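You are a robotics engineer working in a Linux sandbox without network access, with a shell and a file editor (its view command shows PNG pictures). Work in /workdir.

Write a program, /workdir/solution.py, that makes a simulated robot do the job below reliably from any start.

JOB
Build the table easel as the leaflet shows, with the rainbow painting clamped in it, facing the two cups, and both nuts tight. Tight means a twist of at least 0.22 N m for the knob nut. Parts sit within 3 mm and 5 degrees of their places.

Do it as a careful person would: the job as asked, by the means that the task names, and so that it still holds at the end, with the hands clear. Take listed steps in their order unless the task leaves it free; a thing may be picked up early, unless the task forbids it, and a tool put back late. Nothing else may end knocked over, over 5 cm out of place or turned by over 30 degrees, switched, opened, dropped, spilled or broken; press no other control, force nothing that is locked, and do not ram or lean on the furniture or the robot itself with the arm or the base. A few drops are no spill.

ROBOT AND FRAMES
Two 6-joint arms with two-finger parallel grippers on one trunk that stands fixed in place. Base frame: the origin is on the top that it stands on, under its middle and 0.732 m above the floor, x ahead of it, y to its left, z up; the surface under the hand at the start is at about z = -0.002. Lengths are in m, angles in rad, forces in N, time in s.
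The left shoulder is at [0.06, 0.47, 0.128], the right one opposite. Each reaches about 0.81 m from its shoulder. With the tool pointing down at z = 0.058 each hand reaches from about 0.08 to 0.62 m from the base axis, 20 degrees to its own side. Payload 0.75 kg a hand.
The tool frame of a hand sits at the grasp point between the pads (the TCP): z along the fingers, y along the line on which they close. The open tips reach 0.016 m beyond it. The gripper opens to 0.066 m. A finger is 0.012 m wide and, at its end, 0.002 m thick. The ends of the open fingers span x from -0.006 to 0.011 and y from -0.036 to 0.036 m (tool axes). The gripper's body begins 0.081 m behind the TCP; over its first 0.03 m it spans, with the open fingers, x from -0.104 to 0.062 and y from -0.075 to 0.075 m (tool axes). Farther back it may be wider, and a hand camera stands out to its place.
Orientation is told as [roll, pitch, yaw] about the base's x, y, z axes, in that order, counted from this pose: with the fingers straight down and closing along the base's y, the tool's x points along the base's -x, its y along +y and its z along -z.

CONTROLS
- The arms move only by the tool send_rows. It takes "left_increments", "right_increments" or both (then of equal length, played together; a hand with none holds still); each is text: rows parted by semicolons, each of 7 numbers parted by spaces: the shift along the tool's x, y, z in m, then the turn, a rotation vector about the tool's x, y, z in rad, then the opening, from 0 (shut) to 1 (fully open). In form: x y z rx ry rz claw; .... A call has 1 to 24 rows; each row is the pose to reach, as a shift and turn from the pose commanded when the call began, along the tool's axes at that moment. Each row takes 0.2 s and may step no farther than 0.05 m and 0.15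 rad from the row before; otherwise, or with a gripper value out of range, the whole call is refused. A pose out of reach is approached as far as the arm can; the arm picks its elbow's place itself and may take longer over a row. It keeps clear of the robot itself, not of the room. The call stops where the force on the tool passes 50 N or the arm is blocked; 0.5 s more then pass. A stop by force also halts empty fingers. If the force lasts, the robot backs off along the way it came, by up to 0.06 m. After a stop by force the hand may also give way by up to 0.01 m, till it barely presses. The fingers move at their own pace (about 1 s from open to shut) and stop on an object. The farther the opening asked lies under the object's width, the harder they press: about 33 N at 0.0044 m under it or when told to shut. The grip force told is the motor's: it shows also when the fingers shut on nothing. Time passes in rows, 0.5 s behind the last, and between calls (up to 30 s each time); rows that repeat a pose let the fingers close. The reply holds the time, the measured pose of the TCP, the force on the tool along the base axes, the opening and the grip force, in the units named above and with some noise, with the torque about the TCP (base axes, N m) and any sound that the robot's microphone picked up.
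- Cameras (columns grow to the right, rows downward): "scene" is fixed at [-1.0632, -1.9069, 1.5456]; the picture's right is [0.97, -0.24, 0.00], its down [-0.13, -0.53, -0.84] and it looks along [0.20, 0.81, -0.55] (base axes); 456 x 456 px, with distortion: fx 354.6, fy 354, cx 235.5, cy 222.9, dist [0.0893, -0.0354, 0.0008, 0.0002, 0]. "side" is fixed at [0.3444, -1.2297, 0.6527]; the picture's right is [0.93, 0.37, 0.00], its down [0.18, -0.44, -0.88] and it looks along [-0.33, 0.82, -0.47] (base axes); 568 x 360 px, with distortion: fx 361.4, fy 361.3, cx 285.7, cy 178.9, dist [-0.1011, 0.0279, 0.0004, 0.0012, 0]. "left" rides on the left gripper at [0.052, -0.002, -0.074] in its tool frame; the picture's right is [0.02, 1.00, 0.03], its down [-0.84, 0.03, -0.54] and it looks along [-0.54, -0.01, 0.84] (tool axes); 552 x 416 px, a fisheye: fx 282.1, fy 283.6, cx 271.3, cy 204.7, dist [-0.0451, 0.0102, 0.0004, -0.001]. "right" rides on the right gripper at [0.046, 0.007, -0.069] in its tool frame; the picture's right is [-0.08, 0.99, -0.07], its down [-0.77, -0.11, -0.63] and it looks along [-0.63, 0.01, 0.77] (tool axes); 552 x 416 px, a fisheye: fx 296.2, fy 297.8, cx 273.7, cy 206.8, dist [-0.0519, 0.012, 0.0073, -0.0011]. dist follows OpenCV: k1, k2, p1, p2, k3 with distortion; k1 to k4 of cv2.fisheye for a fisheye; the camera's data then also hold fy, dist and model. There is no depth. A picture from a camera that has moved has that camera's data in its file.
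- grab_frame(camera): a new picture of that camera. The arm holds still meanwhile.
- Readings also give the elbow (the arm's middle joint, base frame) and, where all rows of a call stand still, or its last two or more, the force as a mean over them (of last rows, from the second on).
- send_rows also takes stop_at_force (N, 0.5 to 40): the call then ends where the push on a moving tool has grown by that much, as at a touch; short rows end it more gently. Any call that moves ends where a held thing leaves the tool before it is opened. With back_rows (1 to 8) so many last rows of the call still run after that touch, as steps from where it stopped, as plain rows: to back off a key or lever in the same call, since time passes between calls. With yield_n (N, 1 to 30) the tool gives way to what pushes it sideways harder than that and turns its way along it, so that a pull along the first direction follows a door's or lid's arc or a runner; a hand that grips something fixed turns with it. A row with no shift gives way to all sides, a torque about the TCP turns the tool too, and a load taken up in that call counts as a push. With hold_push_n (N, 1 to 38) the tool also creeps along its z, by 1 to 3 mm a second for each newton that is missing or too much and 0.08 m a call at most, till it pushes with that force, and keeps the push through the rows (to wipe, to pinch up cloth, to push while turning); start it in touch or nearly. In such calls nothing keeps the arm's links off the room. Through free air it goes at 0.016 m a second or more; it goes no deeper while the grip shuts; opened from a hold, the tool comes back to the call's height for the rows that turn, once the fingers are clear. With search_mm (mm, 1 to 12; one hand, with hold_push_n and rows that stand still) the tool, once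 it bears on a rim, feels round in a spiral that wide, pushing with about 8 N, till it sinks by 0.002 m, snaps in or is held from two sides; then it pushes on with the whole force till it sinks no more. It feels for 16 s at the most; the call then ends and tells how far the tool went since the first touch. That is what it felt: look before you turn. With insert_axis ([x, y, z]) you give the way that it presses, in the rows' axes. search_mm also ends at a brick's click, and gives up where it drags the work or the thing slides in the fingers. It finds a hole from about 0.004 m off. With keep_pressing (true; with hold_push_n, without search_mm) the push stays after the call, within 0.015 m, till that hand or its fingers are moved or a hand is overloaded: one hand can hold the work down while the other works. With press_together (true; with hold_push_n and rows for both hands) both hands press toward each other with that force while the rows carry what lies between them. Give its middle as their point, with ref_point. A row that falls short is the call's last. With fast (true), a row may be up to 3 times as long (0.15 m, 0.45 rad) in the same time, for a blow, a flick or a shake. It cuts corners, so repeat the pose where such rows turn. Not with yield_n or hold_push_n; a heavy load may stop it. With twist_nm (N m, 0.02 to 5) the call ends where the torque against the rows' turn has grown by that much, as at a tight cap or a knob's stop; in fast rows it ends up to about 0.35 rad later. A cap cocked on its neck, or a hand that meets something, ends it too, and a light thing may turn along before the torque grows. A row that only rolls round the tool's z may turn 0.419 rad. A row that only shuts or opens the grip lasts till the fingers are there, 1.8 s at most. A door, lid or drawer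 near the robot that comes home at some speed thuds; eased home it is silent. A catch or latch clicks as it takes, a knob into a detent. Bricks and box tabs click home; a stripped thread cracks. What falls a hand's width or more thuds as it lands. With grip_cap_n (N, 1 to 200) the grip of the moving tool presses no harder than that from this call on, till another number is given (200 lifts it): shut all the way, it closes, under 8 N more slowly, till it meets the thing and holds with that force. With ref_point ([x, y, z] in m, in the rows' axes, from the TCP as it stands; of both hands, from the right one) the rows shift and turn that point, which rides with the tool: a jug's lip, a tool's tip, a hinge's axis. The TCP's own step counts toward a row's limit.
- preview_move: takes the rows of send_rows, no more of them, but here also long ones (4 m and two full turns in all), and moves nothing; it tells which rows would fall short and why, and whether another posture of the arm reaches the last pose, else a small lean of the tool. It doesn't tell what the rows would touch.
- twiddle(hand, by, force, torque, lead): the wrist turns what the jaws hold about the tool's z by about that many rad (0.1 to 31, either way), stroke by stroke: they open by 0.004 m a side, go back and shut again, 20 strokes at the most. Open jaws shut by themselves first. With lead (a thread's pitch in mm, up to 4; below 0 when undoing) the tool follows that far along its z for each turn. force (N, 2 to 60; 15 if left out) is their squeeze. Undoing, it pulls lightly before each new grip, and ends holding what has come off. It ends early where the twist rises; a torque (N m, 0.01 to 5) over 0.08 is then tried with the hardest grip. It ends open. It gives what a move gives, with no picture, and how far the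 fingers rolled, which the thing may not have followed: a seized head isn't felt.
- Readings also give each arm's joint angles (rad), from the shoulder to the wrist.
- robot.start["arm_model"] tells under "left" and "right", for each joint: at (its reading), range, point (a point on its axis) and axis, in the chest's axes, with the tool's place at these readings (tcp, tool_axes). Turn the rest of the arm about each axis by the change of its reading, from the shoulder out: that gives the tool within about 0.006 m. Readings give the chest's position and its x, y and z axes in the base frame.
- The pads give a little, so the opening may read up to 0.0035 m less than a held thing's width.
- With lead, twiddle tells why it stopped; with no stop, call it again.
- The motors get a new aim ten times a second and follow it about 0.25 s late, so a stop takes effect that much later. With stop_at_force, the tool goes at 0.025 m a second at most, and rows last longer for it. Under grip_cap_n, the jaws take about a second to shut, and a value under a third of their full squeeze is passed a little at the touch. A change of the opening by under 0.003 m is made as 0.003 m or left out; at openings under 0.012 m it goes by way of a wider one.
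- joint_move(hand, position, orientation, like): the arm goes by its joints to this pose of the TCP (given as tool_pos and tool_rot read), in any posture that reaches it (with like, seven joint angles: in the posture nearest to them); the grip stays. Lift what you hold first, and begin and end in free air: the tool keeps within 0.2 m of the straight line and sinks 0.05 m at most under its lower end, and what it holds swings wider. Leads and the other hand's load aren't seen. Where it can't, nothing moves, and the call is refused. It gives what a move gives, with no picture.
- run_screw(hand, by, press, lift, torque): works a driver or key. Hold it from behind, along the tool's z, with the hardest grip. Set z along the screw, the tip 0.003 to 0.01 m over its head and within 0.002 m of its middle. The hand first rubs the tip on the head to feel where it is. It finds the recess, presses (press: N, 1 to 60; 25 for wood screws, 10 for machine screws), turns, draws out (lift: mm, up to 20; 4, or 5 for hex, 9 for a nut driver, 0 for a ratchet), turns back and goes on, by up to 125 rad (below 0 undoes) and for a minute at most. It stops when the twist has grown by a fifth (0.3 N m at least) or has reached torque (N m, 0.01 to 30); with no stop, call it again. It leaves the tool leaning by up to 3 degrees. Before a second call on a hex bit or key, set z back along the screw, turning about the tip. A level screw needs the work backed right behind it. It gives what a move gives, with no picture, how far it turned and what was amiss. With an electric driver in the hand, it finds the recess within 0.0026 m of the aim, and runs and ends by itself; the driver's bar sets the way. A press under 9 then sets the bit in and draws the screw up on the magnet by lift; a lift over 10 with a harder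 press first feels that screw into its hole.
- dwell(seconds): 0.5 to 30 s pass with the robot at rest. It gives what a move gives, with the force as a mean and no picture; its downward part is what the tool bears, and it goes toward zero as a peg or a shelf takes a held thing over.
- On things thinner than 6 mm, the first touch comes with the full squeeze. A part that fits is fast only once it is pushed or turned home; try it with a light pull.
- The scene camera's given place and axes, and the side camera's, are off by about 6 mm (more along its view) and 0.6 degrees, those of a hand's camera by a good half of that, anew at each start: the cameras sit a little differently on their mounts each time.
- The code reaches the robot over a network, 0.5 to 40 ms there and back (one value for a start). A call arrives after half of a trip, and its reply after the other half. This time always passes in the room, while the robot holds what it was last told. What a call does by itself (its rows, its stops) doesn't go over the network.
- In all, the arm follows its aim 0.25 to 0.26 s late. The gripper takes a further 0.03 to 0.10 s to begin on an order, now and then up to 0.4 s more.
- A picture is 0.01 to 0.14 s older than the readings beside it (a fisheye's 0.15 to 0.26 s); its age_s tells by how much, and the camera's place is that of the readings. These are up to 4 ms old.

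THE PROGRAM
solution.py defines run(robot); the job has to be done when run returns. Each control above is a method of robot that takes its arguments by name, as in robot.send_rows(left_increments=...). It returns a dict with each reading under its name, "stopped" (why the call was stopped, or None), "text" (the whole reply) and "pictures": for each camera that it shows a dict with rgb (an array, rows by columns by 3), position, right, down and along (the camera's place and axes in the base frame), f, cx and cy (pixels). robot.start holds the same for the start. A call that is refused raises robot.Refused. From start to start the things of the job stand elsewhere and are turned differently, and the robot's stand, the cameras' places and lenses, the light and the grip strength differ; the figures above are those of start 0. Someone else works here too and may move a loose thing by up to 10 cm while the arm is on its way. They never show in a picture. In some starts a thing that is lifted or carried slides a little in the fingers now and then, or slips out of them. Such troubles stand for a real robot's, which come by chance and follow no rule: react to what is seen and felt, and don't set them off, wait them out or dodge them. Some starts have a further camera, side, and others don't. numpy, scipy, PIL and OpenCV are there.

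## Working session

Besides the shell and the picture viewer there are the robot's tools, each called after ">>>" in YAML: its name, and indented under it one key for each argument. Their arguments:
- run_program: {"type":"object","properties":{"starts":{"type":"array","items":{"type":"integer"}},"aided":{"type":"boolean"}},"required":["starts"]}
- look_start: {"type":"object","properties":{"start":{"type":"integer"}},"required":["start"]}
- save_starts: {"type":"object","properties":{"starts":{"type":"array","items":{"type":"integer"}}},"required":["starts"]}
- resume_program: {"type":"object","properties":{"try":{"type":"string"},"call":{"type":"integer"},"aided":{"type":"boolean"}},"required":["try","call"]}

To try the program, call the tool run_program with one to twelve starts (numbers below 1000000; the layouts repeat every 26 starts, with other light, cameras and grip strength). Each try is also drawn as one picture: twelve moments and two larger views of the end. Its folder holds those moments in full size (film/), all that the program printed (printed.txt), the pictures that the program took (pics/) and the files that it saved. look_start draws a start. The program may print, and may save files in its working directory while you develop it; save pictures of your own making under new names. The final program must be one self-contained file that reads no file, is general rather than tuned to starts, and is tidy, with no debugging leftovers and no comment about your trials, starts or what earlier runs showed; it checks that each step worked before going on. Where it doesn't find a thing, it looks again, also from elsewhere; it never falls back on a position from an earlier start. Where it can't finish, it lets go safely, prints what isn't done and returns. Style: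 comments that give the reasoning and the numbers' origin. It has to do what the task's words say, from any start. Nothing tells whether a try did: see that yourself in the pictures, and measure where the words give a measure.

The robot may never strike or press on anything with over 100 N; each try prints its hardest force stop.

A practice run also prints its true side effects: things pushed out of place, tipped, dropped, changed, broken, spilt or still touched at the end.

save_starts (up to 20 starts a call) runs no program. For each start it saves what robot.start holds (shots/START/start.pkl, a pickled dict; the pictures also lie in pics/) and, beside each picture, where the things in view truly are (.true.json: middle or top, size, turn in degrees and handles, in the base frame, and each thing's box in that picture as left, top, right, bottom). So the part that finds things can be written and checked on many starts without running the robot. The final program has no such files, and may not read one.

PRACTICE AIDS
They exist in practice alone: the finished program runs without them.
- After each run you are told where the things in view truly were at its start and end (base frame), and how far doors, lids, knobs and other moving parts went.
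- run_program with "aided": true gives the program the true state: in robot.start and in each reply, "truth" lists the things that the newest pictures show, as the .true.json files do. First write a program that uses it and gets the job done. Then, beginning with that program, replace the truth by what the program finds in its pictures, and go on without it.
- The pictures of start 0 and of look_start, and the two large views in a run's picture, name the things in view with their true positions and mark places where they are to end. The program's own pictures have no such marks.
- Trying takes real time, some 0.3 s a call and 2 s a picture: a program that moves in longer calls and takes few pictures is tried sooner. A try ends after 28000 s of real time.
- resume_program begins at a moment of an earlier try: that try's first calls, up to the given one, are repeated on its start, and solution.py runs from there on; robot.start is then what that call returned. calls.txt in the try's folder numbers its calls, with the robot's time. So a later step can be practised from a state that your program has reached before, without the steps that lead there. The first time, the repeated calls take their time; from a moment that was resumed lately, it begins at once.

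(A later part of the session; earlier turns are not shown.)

```bash
cd /workdir && cat src/a_geom.py src/b_kin.py src/c_solids.py
```

```text
import itertools
import math

import cv2
import numpy as np
from scipy import ndimage
from scipy.optimize import least_squares
from scipy.spatial import ConvexHull
from scipy.spatial.transform import Rotation

# ----------------------------------------------------------------------------
# Poses (4 x 4 matrices)
# ----------------------------------------------------------------------------

X, Y, Z = np.eye(3)
MM = 1e-3
DEG = math.pi / 180


def unit(v):
    v = np.asarray(v, float)
    return v / np.maximum(np.linalg.norm(v, axis=-1, keepdims=True), 1e-12)


def norm(v):
    return float(np.linalg.norm(v))


def rot(vector):
    return cv2.Rodrigues(np.asarray(vector, float))[0]


def rotvec(R):
    return Rotation.from_matrix(R[:3, :3]).as_rotvec()


def pose(R=None, p=None):
    T = np.eye(4)
    if R is not None:
        T[:3, :3] = R
    if p is not None:
        T[:3, 3] = p
    return T


def shift(x=0.0, y=0.0, z=0.0):
    return pose(p=(x, y, z))


def turn(vector):
    return pose(rot(vector))


def inv(T):
    return pose(T[:3, :3].T, -T[:3, :3].T @ T[:3, 3])


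def apply(T, points):
    return np.asarray(points, float) @ T[:3, :3].T + T[:3, 3]


def moved(T, by):
    """T shifted along the base axes."""
    return pose(T[:3, :3], T[:3, 3] + by)


def gap(A, B):
    """Shift and turn (base axes) that lead from A to B."""
    return np.r_[B[:3, 3] - A[:3, 3], rotvec(B[:3, :3] @ A[:3, :3].T)]


def nudged(T, step):
    """T after a shift and a turn about its own origin, both in base axes."""
    return pose(rot(step[3:]) @ T[:3, :3], T[:3, 3] + step[:3])


def between(A, B, t):
    return nudged(A, gap(A, B) * t)


def wrap(angle):
    return (angle + math.pi) % (2 * math.pi) - math.pi


def heading(v):
    return math.atan2(v[1], v[0])


def frame(z, x):
    """Rotation with this z axis, and its x axis as near to x as can be."""
    z = unit(z)
    y = unit(np.cross(z, x))
    return np.column_stack([np.cross(y, z), y, z])


TOOL_DOWN = np.diag([-1.0, 1.0, -1.0])   # the pose that roll, pitch and yaw count from


def from_rpy(rpy):
    return Rotation.from_euler("xyz", rpy).as_matrix() @ TOOL_DOWN


def to_rpy(T):
    R = T[:3, :3] @ TOOL_DOWN
    yaw = math.atan2(R[1, 0], R[0, 0])
    R = rot(-yaw * Z) @ R
    return [math.atan2(-R[1, 2], R[1, 1]), math.atan2(-R[2, 0], R[0, 0]), yaw]


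# ----------------------------------------------------------------------------
# Kinematics
# ----------------------------------------------------------------------------

class Kinematics:
    """Closed-form model of one arm, measured off robot.start["arm_model"].

    Angles q are the six true joints, all counted as on the right arm (the left
    is its mirror image): waist, shoulder, elbow, forearm roll, wrist pitch, roll.
    """

    JOINTS = [0, 1, 3, 4, 5, 6]          # the third of the seven readings is rigid

    def __init__(self, model, chest):
        point, axis = np.array(model["point"]), np.array(model["axis"])
        mirror = np.sign(axis[0, 2])
        self.sign = np.array([mirror, 1, 1, mirror, 1, mirror])
        self.shoulder = point[1] + chest
        upper, fore = point[3] - point[1], point[5] - point[3]
        self.upper, self.fore = norm(upper), norm(fore)
        self.hand = norm(model["tcp"] - point[5])
        self.low, self.high = np.array(model["range"])[self.JOINTS].T
        q = self.from_reading(model["at"])
        out = np.array([math.cos(q[0]), math.sin(q[0]), 0])
        self.bend = math.atan2(upper @ out, upper[2]) - q[1]    # the upper arm is cranked

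    def from_reading(self, angles):
        return np.array(angles)[self.JOINTS] * self.sign

    def to_reading(self, q):
        return np.insert(q * self.sign, 2, 0.0).tolist()

    def chain(self, q):
        """Tool pose, and a point on and the direction of each joint's axis."""
        waist = rot(q[0] * Z)
        elbow = self.shoulder + waist @ rot((q[1] + self.bend) * Y) @ Z * self.upper
        fore = waist @ rot((q[1] + q[2]) * Y)
        wrist = elbow + fore[:, 2] * self.fore
        rolled = fore @ rot(q[3] * Z)
        R = rolled @ rot(q[4] * Y) @ rot(q[5] * Z)
        points = np.array([self.shoulder, self.shoulder, elbow, wrist, wrist, wrist])
        axes = np.array([Z, waist[:, 1], waist[:, 1], fore[:, 2], rolled[:, 1], R[:, 2]])
        return pose(R, wrist + R[:, 2] * self.hand), points, axes

    def forward(self, q):
        return self.chain(q)[0]

    def jacobian(self, q):
        T, points, axes = self.chain(q)
        return np.vstack([np.cross(axes, T[:3, 3] - points).T, axes.T])

    def solve(self, T, flipped=False):
        """Joint angles (elbow up) for one pose or a stack of them, and the margin
        in rad to the nearest limit; the margin is below zero out of reach."""
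        R = T[..., :3, :3]
        w = T[..., :3, 3] - self.hand * R[..., 2] - self.shoulder
        waist = np.arctan2(w[..., 1], w[..., 0])
        out = np.hypot(w[..., 0], w[..., 1])
        cosine = (out ** 2 + w[..., 2] ** 2 - self.upper ** 2 - self.fore ** 2) / (2 * self.upper * self.fore)
        fold = np.arccos(np.clip(cosine, -1, 1))
        lean = np.arctan2(out, w[..., 2]) - np.arctan2(self.fore * np.sin(fold), self.upper + self.fore * np.cos(fold))
        cw, sw, cf, sf = np.cos(waist), np.sin(waist), np.cos(lean + fold), np.sin(lean + fold)
        fore = np.stack([np.stack([cw * cf, sw * cf, -sf], -1), np.stack([-sw, cw, 0 * sw], -1),
                         np.stack([cw * sf, sw * sf, cf], -1)], -2)
        W = fore @ R
        side = -1 if flipped else 1
        q = np.stack([waist, lean - self.bend, fold + self.bend,
                      np.arctan2(side * W[..., 1, 2], side * W[..., 0, 2]),
                      side * np.arccos(np.clip(W[..., 2, 2], -1, 1)),
                      np.arctan2(side * W[..., 2, 1], -side * W[..., 2, 0])], -1)
        margin = np.minimum(q - self.low, self.high - q).min(-1)
        # Near full stretch small moves need large joint turns, so that counts as a limit too.
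        return q, np.minimum(margin, np.where(cosine < 1, (fold - 0.15) / 2, 0.925 - cosine))


# ----------------------------------------------------------------------------
# Shapes: convex solids less convex holes
# ----------------------------------------------------------------------------

NOTHING, WOOD, BROWN, RED, BLACK, STEEL, BRASS, BOARD, PALE, PAINT = range(10)


class Solid:
    """The convex hull of corners given in mm."""

    def __init__(self, corners, stuff=NOTHING):
        self.corners = np.array(corners, float) * MM
        self.planes = np.unique(ConvexHull(self.corners).equations.round(7) + 0.0, axis=0)
        self.stuff = stuff

    def distance(self, points):
        """Below zero inside; outside, a lower bound of the true distance."""
        return (points @ self.planes[:, :3].T + self.planes[:, 3]).max(-1)

    def edges(self):
        """Both ends and both face normals of each edge."""
        on = abs(self.corners @ self.planes[:, :3].T + self.planes[:, 3]) < 1e-6
        for i, j in zip(*np.nonzero(np.triu(on.T.astype(int) @ on == 2, 1))):
            yield *self.corners[on[:, i] & on[:, j]], self.planes[[i, j], :3]


def box(x, y, z, stuff=NOTHING):
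    """Each side is a range, or a half width about zero."""
    return Solid(list(itertools.product(*[(-s, s) if np.isscalar(s) else s for s in (x, y, z)])), stuff)


def rod(centre, rings, stuff=NOTHING, axis=2, sides=20):
    """A turned shape: rings of (place along the axis, radius) about centre."""
    a = np.arange(sides) * 2 * math.pi / sides
    grow = 2 / (1 + math.cos(math.pi / sides))      # the polygon straddles the circle
    points = np.vstack([np.c_[grow * r * np.cos(a), grow * r * np.sin(a), 0 * a + h] for h, r in rings])
    return Solid(np.roll(points, axis + 1, 1) + centre, stuff)


class Shape:
    def __init__(self, solids, holes=(), step=2 * MM):
        self.solids, self.holes = list(solids), list(holes)
        self.corners = np.vstack([s.corners for s in solids])
        self.low, self.high = self.corners.min(0), self.corners.max(0)
        self.middle, self.radius = (self.low + self.high) / 2, norm(self.high - self.low) / 2
        self.stuffs = np.array([s.stuff for s in solids])
        self._sample_edges(step)

    def distance(self, points):
        """Distance to the solids, holes ignored."""
        return np.min([s.distance(points) for s in self.solids], 0)

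    def holds(self, points):
        inside = self.distance(points) < 0
        for hole in self.holes:
            inside &= hole.distance(points) > 0
        return inside

    def _sample_edges(self, step):
        """Points on the convex edges: where just one of the four quarters round an edge is filled."""
        points, along, faces = [], [], []
        for solid in self.solids + self.holes:
            for a, b, normals in solid.edges():
                n = max(1, round(norm(b - a) / step))
                points.append(a + np.outer((np.arange(n) + 0.5) / n, b - a))
                along.append(np.tile(unit(b - a), (n, 1)))
                faces.append(np.tile(normals, (n, 1, 1)))
        points, along, faces = np.vstack(points), np.vstack(along), np.vstack(faces)
        signs = np.array([[1, 1], [1, -1], [-1, 1], [-1, -1]])
        ways = np.linalg.pinv(faces)
        filled = np.array([self.holds(points + 0.05 * MM * unit(ways @ s)) for s in signs])
        keep = filled.sum(0) == 1
        self.points, self.along = points[keep], along[keep]
        self.faces = (-faces * signs[filled.argmax(0)][:, :, None])[keep]

    def cast(self, origin, rays):
        """First hit of each ray: distance, stuff, face normal, and whether it is a hole's wall."""
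        def span(solid):
            speed = rays @ solid.planes[:, :3].T
            at = -(solid.planes[:, :3] @ origin + solid.planes[:, 3]) / np.where(speed == 0, 1e-12, speed)
            enter, leave = np.where(speed < 0, at, -np.inf), np.where(speed < 0, np.inf, at)
            return enter.max(1), leave.min(1), solid.planes[enter.argmax(1), :3], -solid.planes[leave.argmin(1), :3]

        n = len(rays)
        depth, stuff, normal, sunk = np.full(n, np.inf), np.zeros(n, int), np.zeros((n, 3)), np.zeros(n, bool)
        holes = [span(hole) for hole in self.holes]
        for solid in self.solids:
            enter, leave, face, _ = span(solid)
            wall = np.zeros(n, bool)
            for first, last, _, inner in holes:
                through = (first - 1e-5 < enter) & (enter < last) & (first < last)
                enter, face[through] = np.where(through, last, enter), inner[through]
                wall |= through
            hit = (enter < leave - 1e-5) & (enter > 0) & (enter < depth)
            depth[hit], stuff[hit], normal[hit], sunk[hit] = enter[hit], solid.stuff, face[hit], wall[hit]
        return depth, stuff, normal, sunk


class Body:
    """A shape at a pose and size."""

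    def __init__(self, shape, T, size=1.0):
        self.shape, self.T, self.size = shape, T, size

    def world(self, points):
        return apply(self.T, np.asarray(points) * self.size)

    def local(self, points):
        return (points - self.T[:3, 3]) @ self.T[:3, :3] / self.size

    @property
    def middle(self):
        return self.world(self.shape.middle)

    def distance(self, points):
        return self.shape.distance(self.local(points)) * self.size


def cast(bodies, origin, rays):
    """Shape.cast over several bodies; also tells which body was hit (-1: none)."""
    n = len(rays)
    depth, stuff, normal = np.full(n, np.inf), np.zeros(n, int), np.zeros((n, 3))
    sunk, which = np.zeros(n, bool), np.full(n, -1)
    for i, body in enumerate(bodies):
        start, ways = body.local(origin), rays @ body.T[:3, :3] + 1e-12
        a, b = (body.shape.low - start) / ways, (body.shape.high - start) / ways
        near = np.flatnonzero(np.maximum(np.minimum(a, b).max(1), 0) <= np.maximum(a, b).min(1))
        if len(near):
            d, s, f, w = body.shape.cast(start, ways[near])
            first = d * body.size < depth[near]
            k = near[first]
            depth[k], stuff[k], sunk[k], which[k] = d[first] * body.size, s[first], w[first], i
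            normal[k] = f[first] @ body.T[:3, :3].T
    return depth, stuff, normal, sunk, which
```

```bash
cd /workdir && cat exp/common.py tmp/cam.py tmp/cal.py tools/sheet.py tools/truth.py tools/mk.sh
```

```text
import pickle
class XArm:
    def __init__(s,robot,h):
        s.r=robot;s.h=h;s.k=Kinematics(robot.start['arm_model'][h],np.array(robot.start['chest position']))
        s.log=[];s.aim=None;s.claw=1.0
        s.take(robot.start);s.aim=s.T.copy()
        c=robot.start['pictures'][h]
        s.mount=inv(s.T)@pose(np.column_stack([c['right'],c['down'],c['along']]),c['position'])
        s.pics=[]
    def take(s,o):
        h=s.h;s.o=o
        s.T=pose(from_rpy(o[h+'_tool_rot']),o[h+'_tool_pos']);s.q=s.k.from_reading(o[h+'_joint angles'])
        s.F=np.array(o[h+'_contact_force']);s.w=o[h+'_width']
        s.log.append(dict(aim=s.aim,T=s.T,q=s.q,F=s.F,w=s.w,t=o['clock'],tq=o[h+'_torque']))
    def rows(s,Ts,claw=None,**kw):
        if claw is not None:s.claw=claw
        for i in range(0,len(Ts),24):
            rs=[]
            for T in Ts[i:i+24]:
                D=inv(s.aim)@T
                rs.append(' '.join('%.5f'%v for v in np.r_[D[:3,3],rotvec(D),s.claw]))
            o=s.r.send_rows(**{s.h+'_increments':';'.join(rs)},**kw)
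            s.aim=T.copy();s.take(o)
            if o['stopped']: print('STOPPED',o['stopped']);return o
            ex=[k for k in o if 'short' in k or 'sound' in k]
            if ex: print([(k,o[k]) for k in ex])
        return o
    def line(s,T,step=.04,claw=None,hold=0,**kw):
        g=gap(s.aim,T);n=max(1,int(math.ceil(max(norm(g[:3])/step,norm(g[3:])/.14))))
        return s.rows([between(s.aim,T,(i+1)/n) for i in range(n)]+[T]*hold,claw,**kw)
    def joint(s,T,**kw):
        q0,_=s.k.solve(s.aim);q1,m=s.k.solve(T)
        if m<0: print('unreachable',m);return None
        n=1
        while 1:
            Ts=[s.k.forward(q0+(q1-q0)*i/n) for i in range(n+1)]
            if all(norm(gap(a,b)[:3])<.048 and norm(gap(a,b)[3:])<.145 for a,b in zip(Ts,Ts[1:])):break
            n+=1
        return s.rows(Ts[1:]+[T],**kw)
    def via(s,T,z=.2):
        if s.k.solve(T)[1]<0: print('unreachable');return None
        up=lambda A:[B for B in (moved(A,Z*max(0,zz-A[2,3])) for zz in (z,z-.03,z-.06,0)) if s.k.solve(B)[1]>0][0]
        if s.aim[2,3]<z-.01: s.line(up(s.aim))
        o=s.joint(up(T))
        if T[2,3]<z-.01: o=s.line(T,hold=1)
        return o
    def look(s,p,d,dist,yaw=None):
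        """tool z along d; target sits 12 deg off tool z from camera"""
        p=np.array(p,float);best=None
        for y in ([yaw] if yaw is not None else [heading(p-s.k.shoulder)]):
            R=frame(d,-rot(y*Z)@X-Z*.01)
            T=pose(R,p-R@(s.mount[:3,3]+dist*unit([-.25,0,1])))
        return T
    def snap(s,tag=''):
        o=s.r.grab_frame(camera=s.h);c=o['pictures'][s.h]
        s.pics.append(dict(c=c,T=s.T,q=s.q,aim=s.aim,w=s.w,tag=tag,h=s.h,truth=o.get('truth'),F=s.F));return c
def dump(*arms):
    pickle.dump({a.h:dict(log=a.log,pics=a.pics,mount=a.mount) for a in arms},open('log.pkl','wb'))
import sys;sys.path.insert(0,'/workdir/tools')
exec(open('/workdir/src/a_geom.py').read());exec(open('/workdir/src/b_kin.py').read())
import pickle
from sheet import sheet
np.set_printoptions(precision=2,suppress=True,linewidth=200)
def project(c,P):
    r=np.hypot(P[:,0],P[:,1]);th=np.arctan2(r,P[:,2]);k=c['dist'];t2=th*th
    d=th*(1+t2*(k[0]+t2*(k[1]+t2*(k[2]+t2*k[3]))))/np.maximum(r,1e-9)
    return np.c_[c['cx']+c['f']*d*P[:,0],c['cy']+c['fy']*d*P[:,1]]
exec(open('/workdir/tmp/cam.py').read());exec(open('/workdir/src/c_solids.py').read())
from truth import truth
D0=dict(sp=64,bhx=10.5,bhy=7.5,bf=30,bb=30,rw=22,rh=20,rear=76,front=106,tray=14,tf=104,cx=40,cy=68,cr=20,
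 fhx=11,fhy=8,lb=14,lf=11,ls=14,ll=22,lw=10,lhx=11,lhy=8,cb=14,ct=12,clx=50,chx=11,chy=8,hr=3.75,nr=15.2,nh=3.2,ci=17,
 ul=230,uc=4,ucl=8,sr=3,ph=72,pr=3.3,pk=24,pp=3)
def shapes(d):
    g=type('g',(),d);pm=(-g.sp,g.sp)
    sl=lambda hx,hy,z:[box((x-hx,x+hx),hy,z) for x in pm]
    S={}
    S['easel base']=lambda:Shape([box(100,(-g.bf,g.bb),(0,36),WOOD),box((-100,-100+g.rw),(-g.front,g.rear),(0,g.rh),WOOD),box((100-g.rw,100),(-g.front,g.rear),(0,g.rh),WOOD),box(100-g.rw,(-g.tf,-g.bf),(0,g.tray),WOOD)],sl(g.bhx,g.bhy,(6,36))+[rod((x,-g.cy,0),[(6,g.cr),(g.tray,g.cr)],sides=32) for x in(-g.cx,g.cx)])
    S['foot rail']=lambda:Shape([box(84,16,(0,16),BROWN)],sl(g.fhx,g.fhy,(0,16)))
    S['ledge']=lambda:Shape([box(84,(-g.lf,g.lb),(0,32),WOOD),box(84,(g.lb-54,-g.lf),(0,g.ls),WOOD),box(84,(g.lb-54,g.lb-54+g.lw),(g.ls,g.ll),WOOD)],sl(g.lhx,g.lhy,(0,32)))
    S['clamp bar']=lambda:Shape([box(84,(g.cb-54,g.cb),(12-g.ct,12),RED),box(g.clx,(g.cb-54,g.cb-46),(-10,12-g.ct),RED)],sl(g.chx,g.chy,(12-g.ct,12)))
    S['head rail']=lambda:Shape([box(80,13,(0,12),WOOD)],[rod((x,0,0),[(0,g.hr),(12,g.hr)]) for x in pm])
    S['knob nut']=lambda:Shape([rod(0,[(0,g.nr),(14,g.nr)],BLACK,sides=36)],[rod(0,[(0,g.nh),(14,g.nh)])])
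    S['steel cup']=lambda:Shape([rod(0,[(0,18),(30,18)],STEEL,sides=36)],[rod(0,[(2,g.ci),(30,g.ci)],sides=36)])
    S['upright']=lambda:Shape([Solid([(a*(10-c),b*(7-c2),z) for z,c,c2 in((0,0,0),(g.ul-g.ucl,0,0),(g.ul,g.uc,g.uc*.7)) for a in(-1,1) for b in(-1,1)],WOOD),rod(0,[(g.ul,g.sr),(251,g.sr),(254,.8)],STEEL)],[rod((0,0,g.ph),[(-10,g.pr),(10,g.pr)],axis=0)])
    S['ledge peg']=lambda:Shape([rod(0,[(0,8),(g.pk,8)],BROWN),rod(0,[(g.pk,g.pp),(41,g.pp),(43,g.pp-1)],BRASS)])
    S['rainbow painting']=lambda:Shape([box(63.5,8,(0,102),BLACK)])
    return S
SH={k:f() for k,f in shapes(D0).items()}
def rays(c,uv):
    x=(uv-[c['cx'],c['cy']])/[c['f'],c['fy']];rd=np.maximum(np.hypot(*x.T),1e-9);th=rd.copy();k=c['dist']
    for _ in range(6): t2=th*th;th=rd/(1+t2*(k[0]+t2*(k[1]+t2*(k[2]+t2*k[3]))))
    return np.c_[x*(np.sin(th)/rd)[:,None],np.cos(th)]
def look(im,uv): return cv2.remap(im,uv[...,0].astype(np.float32),uv[...,1].astype(np.float32),cv2.INTER_LINEAR,borderMode=cv2.BORDER_REPLICATE)
def edges(p,C,bodies,i,cell=3):
    c=p['c'];b=bodies[i];s=b.shape;o=C[:3,3];Ci=inv(C)
    fr=(s.faces*(b.local(o)-s.points)[:,None]).sum(2)>0
    sharp=(s.faces[:,0]*s.faces[:,1]).sum(1)<.7
    k=np.flatnonzero((fr.sum(1)==1)|(fr.all(1)&sharp));P=b.world(s.points[k]);u=project(c,apply(Ci,P))
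    ok=(u>3).all(1)&(u<[548,412]).all(1);k,P,u=k[ok],P[ok],u[ok]
    ok=p['free'][u[:,1].astype(int),u[:,0].astype(int)];k,P,u=k[ok],P[ok],u[ok]
    if len(k)<5: return None
    G=np.stack([(project(c,apply(Ci,P+e*1e-5))-u)/1e-5 for e in np.eye(3)],2)
    t=unit(np.einsum('nij,nj->ni',G,s.along[k]@b.T[:3,:3].T));n=np.c_[-t[:,1],t[:,0]]
    _,j=np.unique(np.c_[(u/cell).astype(int),fr[k].sum(1)],axis=0,return_index=True);k,P,u,G,n=k[j],P[j],u[j],G[j],n[j]
    dist=np.linalg.norm(P-o,axis=1);m=len(k)
    dep,st,nm,sk,wh=cast(bodies,o,np.vstack([unit(P-o),rays(c,np.vstack([u-2*n,u+2*n]))@C[:3,:3].T]))
    ok=dep[:m]>dist-4e-4;F=s.faces[k]@b.T[:3,:3].T;nm=nm[m:].reshape(2,m,3)
    match=(np.einsum('snk,nfk->nsf',nm,F).max(1)>.9).all(1)
    crease=fr[k].all(1);ok&=~crease|match
    soft=crease&~sk[m:].reshape(2,m).any(0)
    return dict(k=k[ok],P=P[ok],u=u[ok],n=n[ok],G=G[ok],g=np.einsum('ni,nij->nj',n,G)[ok],soft=soft[ok],i=np.full(ok.sum(),i))
def alledges(p,C,bodies):
    E=[e for e in (edges(p,C,bodies,i) for i in range(len(bodies)) if norm(bodies[i].middle-C[:3,3])<.7) if e]
    return {k:np.concatenate([e[k] for e in E]) for k in E[0]} if E else None
def search(p,E,R):
    d=np.arange(-R-2,R+2.01,.5);t=np.c_[E['n'][:,1],-E['n'][:,0]]
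    pr=np.mean([look(p['f'],(E['u']+a*t)[:,None]+E['n'][:,None]*d[:,None]) for a in(-1,0,1)],0)
    g=np.linalg.norm(ndimage.gaussian_filter1d(pr,1.3,order=1,axis=1),axis=2)*2
    pk=(g[:,1:-1]>g[:,2:])&(g[:,1:-1]>=g[:,:-2]);sc=pk*np.sqrt(g[:,1:-1])*np.exp(-d[1:-1]**2/(2*R*R));j=sc.argmax(1)+1;r=np.arange(len(j))
    a,b,c=g[r,j-1],g[r,j],g[r,j+1];off=d[j]+.25*(a-c)/np.minimum(a-2*b+c,-1e-6)
    w=(sc.max(1)>0)*b**2/(b**2+25**2)*np.where(E['soft'],.3,1)
    return np.where(w>0,off,0),w
def prep(P):
    for h in('left','right'):
        Q=[p for p in P if p['h']==h and p['w']>.065]
        if not Q: continue
        free=cv2.erode((np.max([p['c']['rgb'].min(2) for p in Q],0)>125).astype(np.uint8),np.ones((9,9)))>0
        for p in Q: p['free']=free;p['f']=p['c']['rgb'].astype(np.float32);c=p['c'];p['C0']=pose(Rotation.from_matrix(np.column_stack([c['right'],c['down'],c['along']])).as_matrix(),c['position'])
    return [p for p in P if 'free' in p]
def scale_of(T): return np.mean([t['size'][0]*1e3/n for t in T for k,n in(('easel base',200),('ledge',168),('head rail',160)) if t['name']==k]+[t['size'][2]*1e3/254 for t in T if t['name']=='upright'])
def bodies_of(T):
    s=scale_of(T);B=[];N=[]
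    for t in T:
        if t['name'] in SH and (t['tilt']==0 or (t['name']=='clamp bar' and t['tilt']==11)) and t['name']!='rainbow painting':
            sh=SH[t['name']];R=rot(t['yaw']*DEG*Z)@rot(-t['tilt']*DEG*X);B.append(Body(sh,pose(R,t['centre']-R@sh.middle*s),s));N.append(t['name'])
    return B,N
rng=np.random.default_rng(0)
def coarse(p,C,B,sig):
    E=alledges(p,C,B)
    if E is None or len(E['k'])<60: return None
    j=np.flatnonzero(~E['soft']);j=j[::max(1,len(j)//200)]
    f=cv2.GaussianBlur(p['f'],(0,0),1);gx,gy=cv2.Sobel(f,-1,1,0)/8,cv2.Sobel(f,-1,0,1)/8
    mag=np.sqrt((gx*gx+gy*gy).sum(2));ang=.5*np.arctan2(2*(gx*gy).sum(2),(gx*gx-gy*gy).sum(2))
    maps=[(np.minimum(mag,25)*np.cos(ang-a*math.pi/6)**8*p['free']).astype(np.float32) for a in range(6)]
    ob=np.round(np.arctan2(E['n'][j,1],E['n'][j,0])*6/math.pi).astype(int)%6
    G=E['G'][j];J=-np.concatenate([G,np.cross((E['P'][j]-C[:3,3])[:,None],G)],2)
    H=rng.normal(size=(6000,6))*sig
    for bl,sp in((6,.3),(4,.2),(3,.1),(2,.06),(1.5,.04),(1,.02)):
        Mp=np.array([np.sqrt(cv2.GaussianBlur(m,(0,0),bl)) for m in maps])
        U=np.round(E['u'][j]+np.einsum('nij,hj->hni',J,H)).astype(int)
        sc=Mp[ob,U[...,1].clip(0,415),U[...,0].clip(0,551)].mean(1);best=H[np.argsort(-sc)[:20]]
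        H=np.vstack([best,np.repeat(best,60,0)+rng.normal(size=(1200,6))*sig*sp])
    return nudged(C,best[0])
def fine(p,C,B):
    for R in(6,5,4,3,2,1.5):
        E=alledges(p,C,B)
        if E is None or len(E['k'])<30: return C,0,None
        off,w=search(p,E,R);J=-np.c_[E['g'],np.cross(E['P']-C[:3,3],E['g'])];x=np.zeros(6)
        for _ in range(5): ww=w/(1+((off-J@x)/(R/3))**2);H=J.T@(J*ww[:,None])+np.diag([1e4]*3+[400]*3);x=np.linalg.solve(H,J.T@(ww*off))
        C=nudged(C,x)
    return C,((abs(off)<1)&(w>.2))[~E['soft']].mean(),H
def overlay(p,C,B,f=2):
    im=cv2.resize(p['c']['rgb'],None,fx=f,fy=f,interpolation=cv2.INTER_CUBIC);E=alledges(p,C,B)
    if E:
      for u,s in zip(E['u'],E['soft']): cv2.circle(im,tuple(int(round((a*f+(f-1)/2)*16)) for a in u),14,(0,0,255) if s else (0,255,0),-1,cv2.LINE_AA,4)
    return im
def ba(P,B,N,D,names,sched,T0):
    global SH
    for R in sched:
        mk=shapes(D);SH={k:mk[k]() for k in set(N)}
        dP={}
        for j,nm in enumerate(names):
            mk2=shapes({**D,nm:D[nm]+.003})
            for k in DEP.setdefault(nm,list(set(N))):
                s2=mk2[k]()
                from scipy.spatial import cKDTree
                dd,ii=cKDTree(s2.points).query(SH[k].points);v=(s2.points[ii]-SH[k].points)/.003*(dd<2e-5)[:,None]
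                if abs(v).max()>1e-5: dP[nm,k]=v
            DEP[nm]=[k for (a,k) in dP if a==nm]
        for b,n in zip(B,N): b.shape=SH[n]
        n=6*len(P)+6*len(B)+len(names)+1;o=6*len(P);o2=o+6*len(B);Js=[]
        for i,p in enumerate(P):
            E=alledges(p,p['C'],B);off,w=search(p,E,R);J=np.zeros((len(w),n),np.float32)
            J[:,6*i:6*i+6]=-np.c_[E['g'],np.cross(E['P']-p['C'][:3,3],E['g'])]
            for k,b in enumerate(B):
                m=E['i']==k;J[m,o+6*k:o+6*k+6]=np.c_[E['g'][m],np.cross(E['P'][m]-b.T[:3,3],E['g'][m])]
                for j,nm in enumerate(names):
                    if (nm,N[k]) in dP: J[m,o2+j]=(E['g'][m]*(dP[nm,N[k]][E['k'][m]]@b.T[:3,:3].T)).sum(1)*b.size
            J[:,-1]=np.sign(look(p['f'],(E['u']+E['n']*(off[:,None]+1.5))[:,None]).sum((1,2))-look(p['f'],(E['u']+E['n']*(off[:,None]-1.5))[:,None]).sum((1,2)))
            Js.append((J,off,w));p['qual']=((abs(off)<1)&(w>.2))[~E['soft']].mean()
        J,off,w=[np.concatenate(a) for a in zip(*Js)];x=np.zeros(n);J=J.astype(float)
        pw=np.r_[np.tile([1e4]*3+[400]*3,len(P)),np.concatenate([[6e7]*3+([100]*3 if nn in('upright','ledge peg') else [1e4,1e4,1e5] if nn=='clamp bar' else [1e8,1e8,1e5]) for nn in N]),np.full(len(names),.1),1]
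        pm=np.zeros(n)
        for k,b in enumerate(B): pm[o+6*k:o+6*k+6]=gap(b.T,T0[k]);pm[o+6*k:o+6*k+3]=CEN[k]-b.middle
        A=np.eye(n)
        for k,b in enumerate(B): A[o+6*k:o+6*k+3,o+6*k+3:o+6*k+6]=np.cross(np.eye(3),b.middle-b.T[:3,3]).T
        for _ in range(4): ww=w/(1+((off-J@x)/(R/3))**2);H=J.T@(J*ww[:,None])+A.T@(A*pw[:,None]);x=np.linalg.solve(H,J.T@(ww*off)+A.T@(pw*pm))
        for i,p in enumerate(P): p['C']=nudged(p['C'],x[6*i:6*i+6]);p['H']=H[6*i:6*i+6,6*i:6*i+6]
        for k,b in enumerate(B): b.T=nudged(b.T,x[o+6*k:o+6*k+6])
        for j,nm in enumerate(names): D[nm]+=x[o2+j]
        print(R,'med',np.median(abs(off[w>.3])).round(3),'bias',x[-1].round(2))
DEP={}
import cv2,numpy as np,pickle,sys
def sheet(ims,cols,path='/workdir/tmp/a.png',f=1.0,labels=None,flip=True):
    out=[]
    for i,im in enumerate(ims):
        im=np.ascontiguousarray(im[::-1,::-1,::-1] if flip else im[...,::-1])
        if f!=1: im=cv2.resize(im,None,fx=f,fy=f,interpolation=cv2.INTER_CUBIC if f>1 else cv2.INTER_AREA)
        if labels: cv2.putText(im,str(labels[i]),(5,18),0,.55,(0,255,255),1,cv2.LINE_AA)
        out.append(im)
    while len(out)%cols: out.append(out[0]*0)
    cv2.imwrite(path,np.vstack([np.hstack(out[i:i+cols]) for i in range(0,len(out),cols)]))
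import json,glob
def truth(s):
    out=[]
    for f in sorted(glob.glob(f'/workdir/shots/{s}/pics/*.true.json')):
        for t in json.load(open(f))['things']:
            if not any(o['name']==t['name'] and o.get('centre')==t.get('centre') for o in out): out.append(t)
    return out
if __name__=='__main__':
    import numpy as np,cv2,pickle
    ims=[]
    for s in range(26):
        im=np.full((330,560,3),255,np.uint8)
        P=lambda x,y:(int(280-y*450),int(310-x*450))
        for t in truth(s):
            c=t['centre'];sz=t['size'];a=np.radians(t['yaw'])
            col={'easel base':(0,120,200),'clamp bar':(0,0,255),'ledge':(0,160,0),'foot rail':(80,80,80),'head rail':(255,0,0),'rainbow painting':(255,0,255)}.get(t['name'],(0,0,0))
            if t['name'] in('steel cup','knob nut'):
                cv2.circle(im,P(*c[:2]),int(sz[0]*225),col,1 if 'cup' in t['name'] else -1);continue
            pts=[P(c[0]+np.cos(a)*i*sz[0]/2-np.sin(a)*j*sz[1]/2,c[1]+np.sin(a)*i*sz[0]/2+np.cos(a)*j*sz[1]/2) for i,j in((1,1),(1,-1),(-1,-1),(-1,1))]
            cv2.polylines(im,[np.array(pts)],True,col,1,cv2.LINE_AA)
            if t['name']=='easel base': cv2.line(im,P(*c[:2]),P(c[0]+.1*np.cos(a),c[1]+.1*np.sin(a)),col)
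        for y in(.47,-.47): cv2.circle(im,P(.06,y),20,(200,200,0),1)
        cv2.putText(im,str(s),(5,20),0,.7,(0,0,0),2); cv2.rectangle(im,(0,0),(559,329),(0,0,0))
        ims.append(im)
    ims+=[ims[0]*0]*2
    cv2.imwrite('/workdir/tmp/lay1.png',np.vstack([np.hstack(ims[i:i+3]) for i in range(0,15,3)]))
    cv2.imwrite('/workdir/tmp/lay2.png',np.vstack([np.hstack(ims[i:i+3]) for i in range(15,27,3)]))
#!/bin/bash
# usage: mk.sh exp/e1.py  -> solution.py = a_geom+b_kin+common+exp
cd /workdir; cat src/a_geom.py src/b_kin.py exp/common.py "$@" > solution.py; python3 -m py_compile solution.py
```

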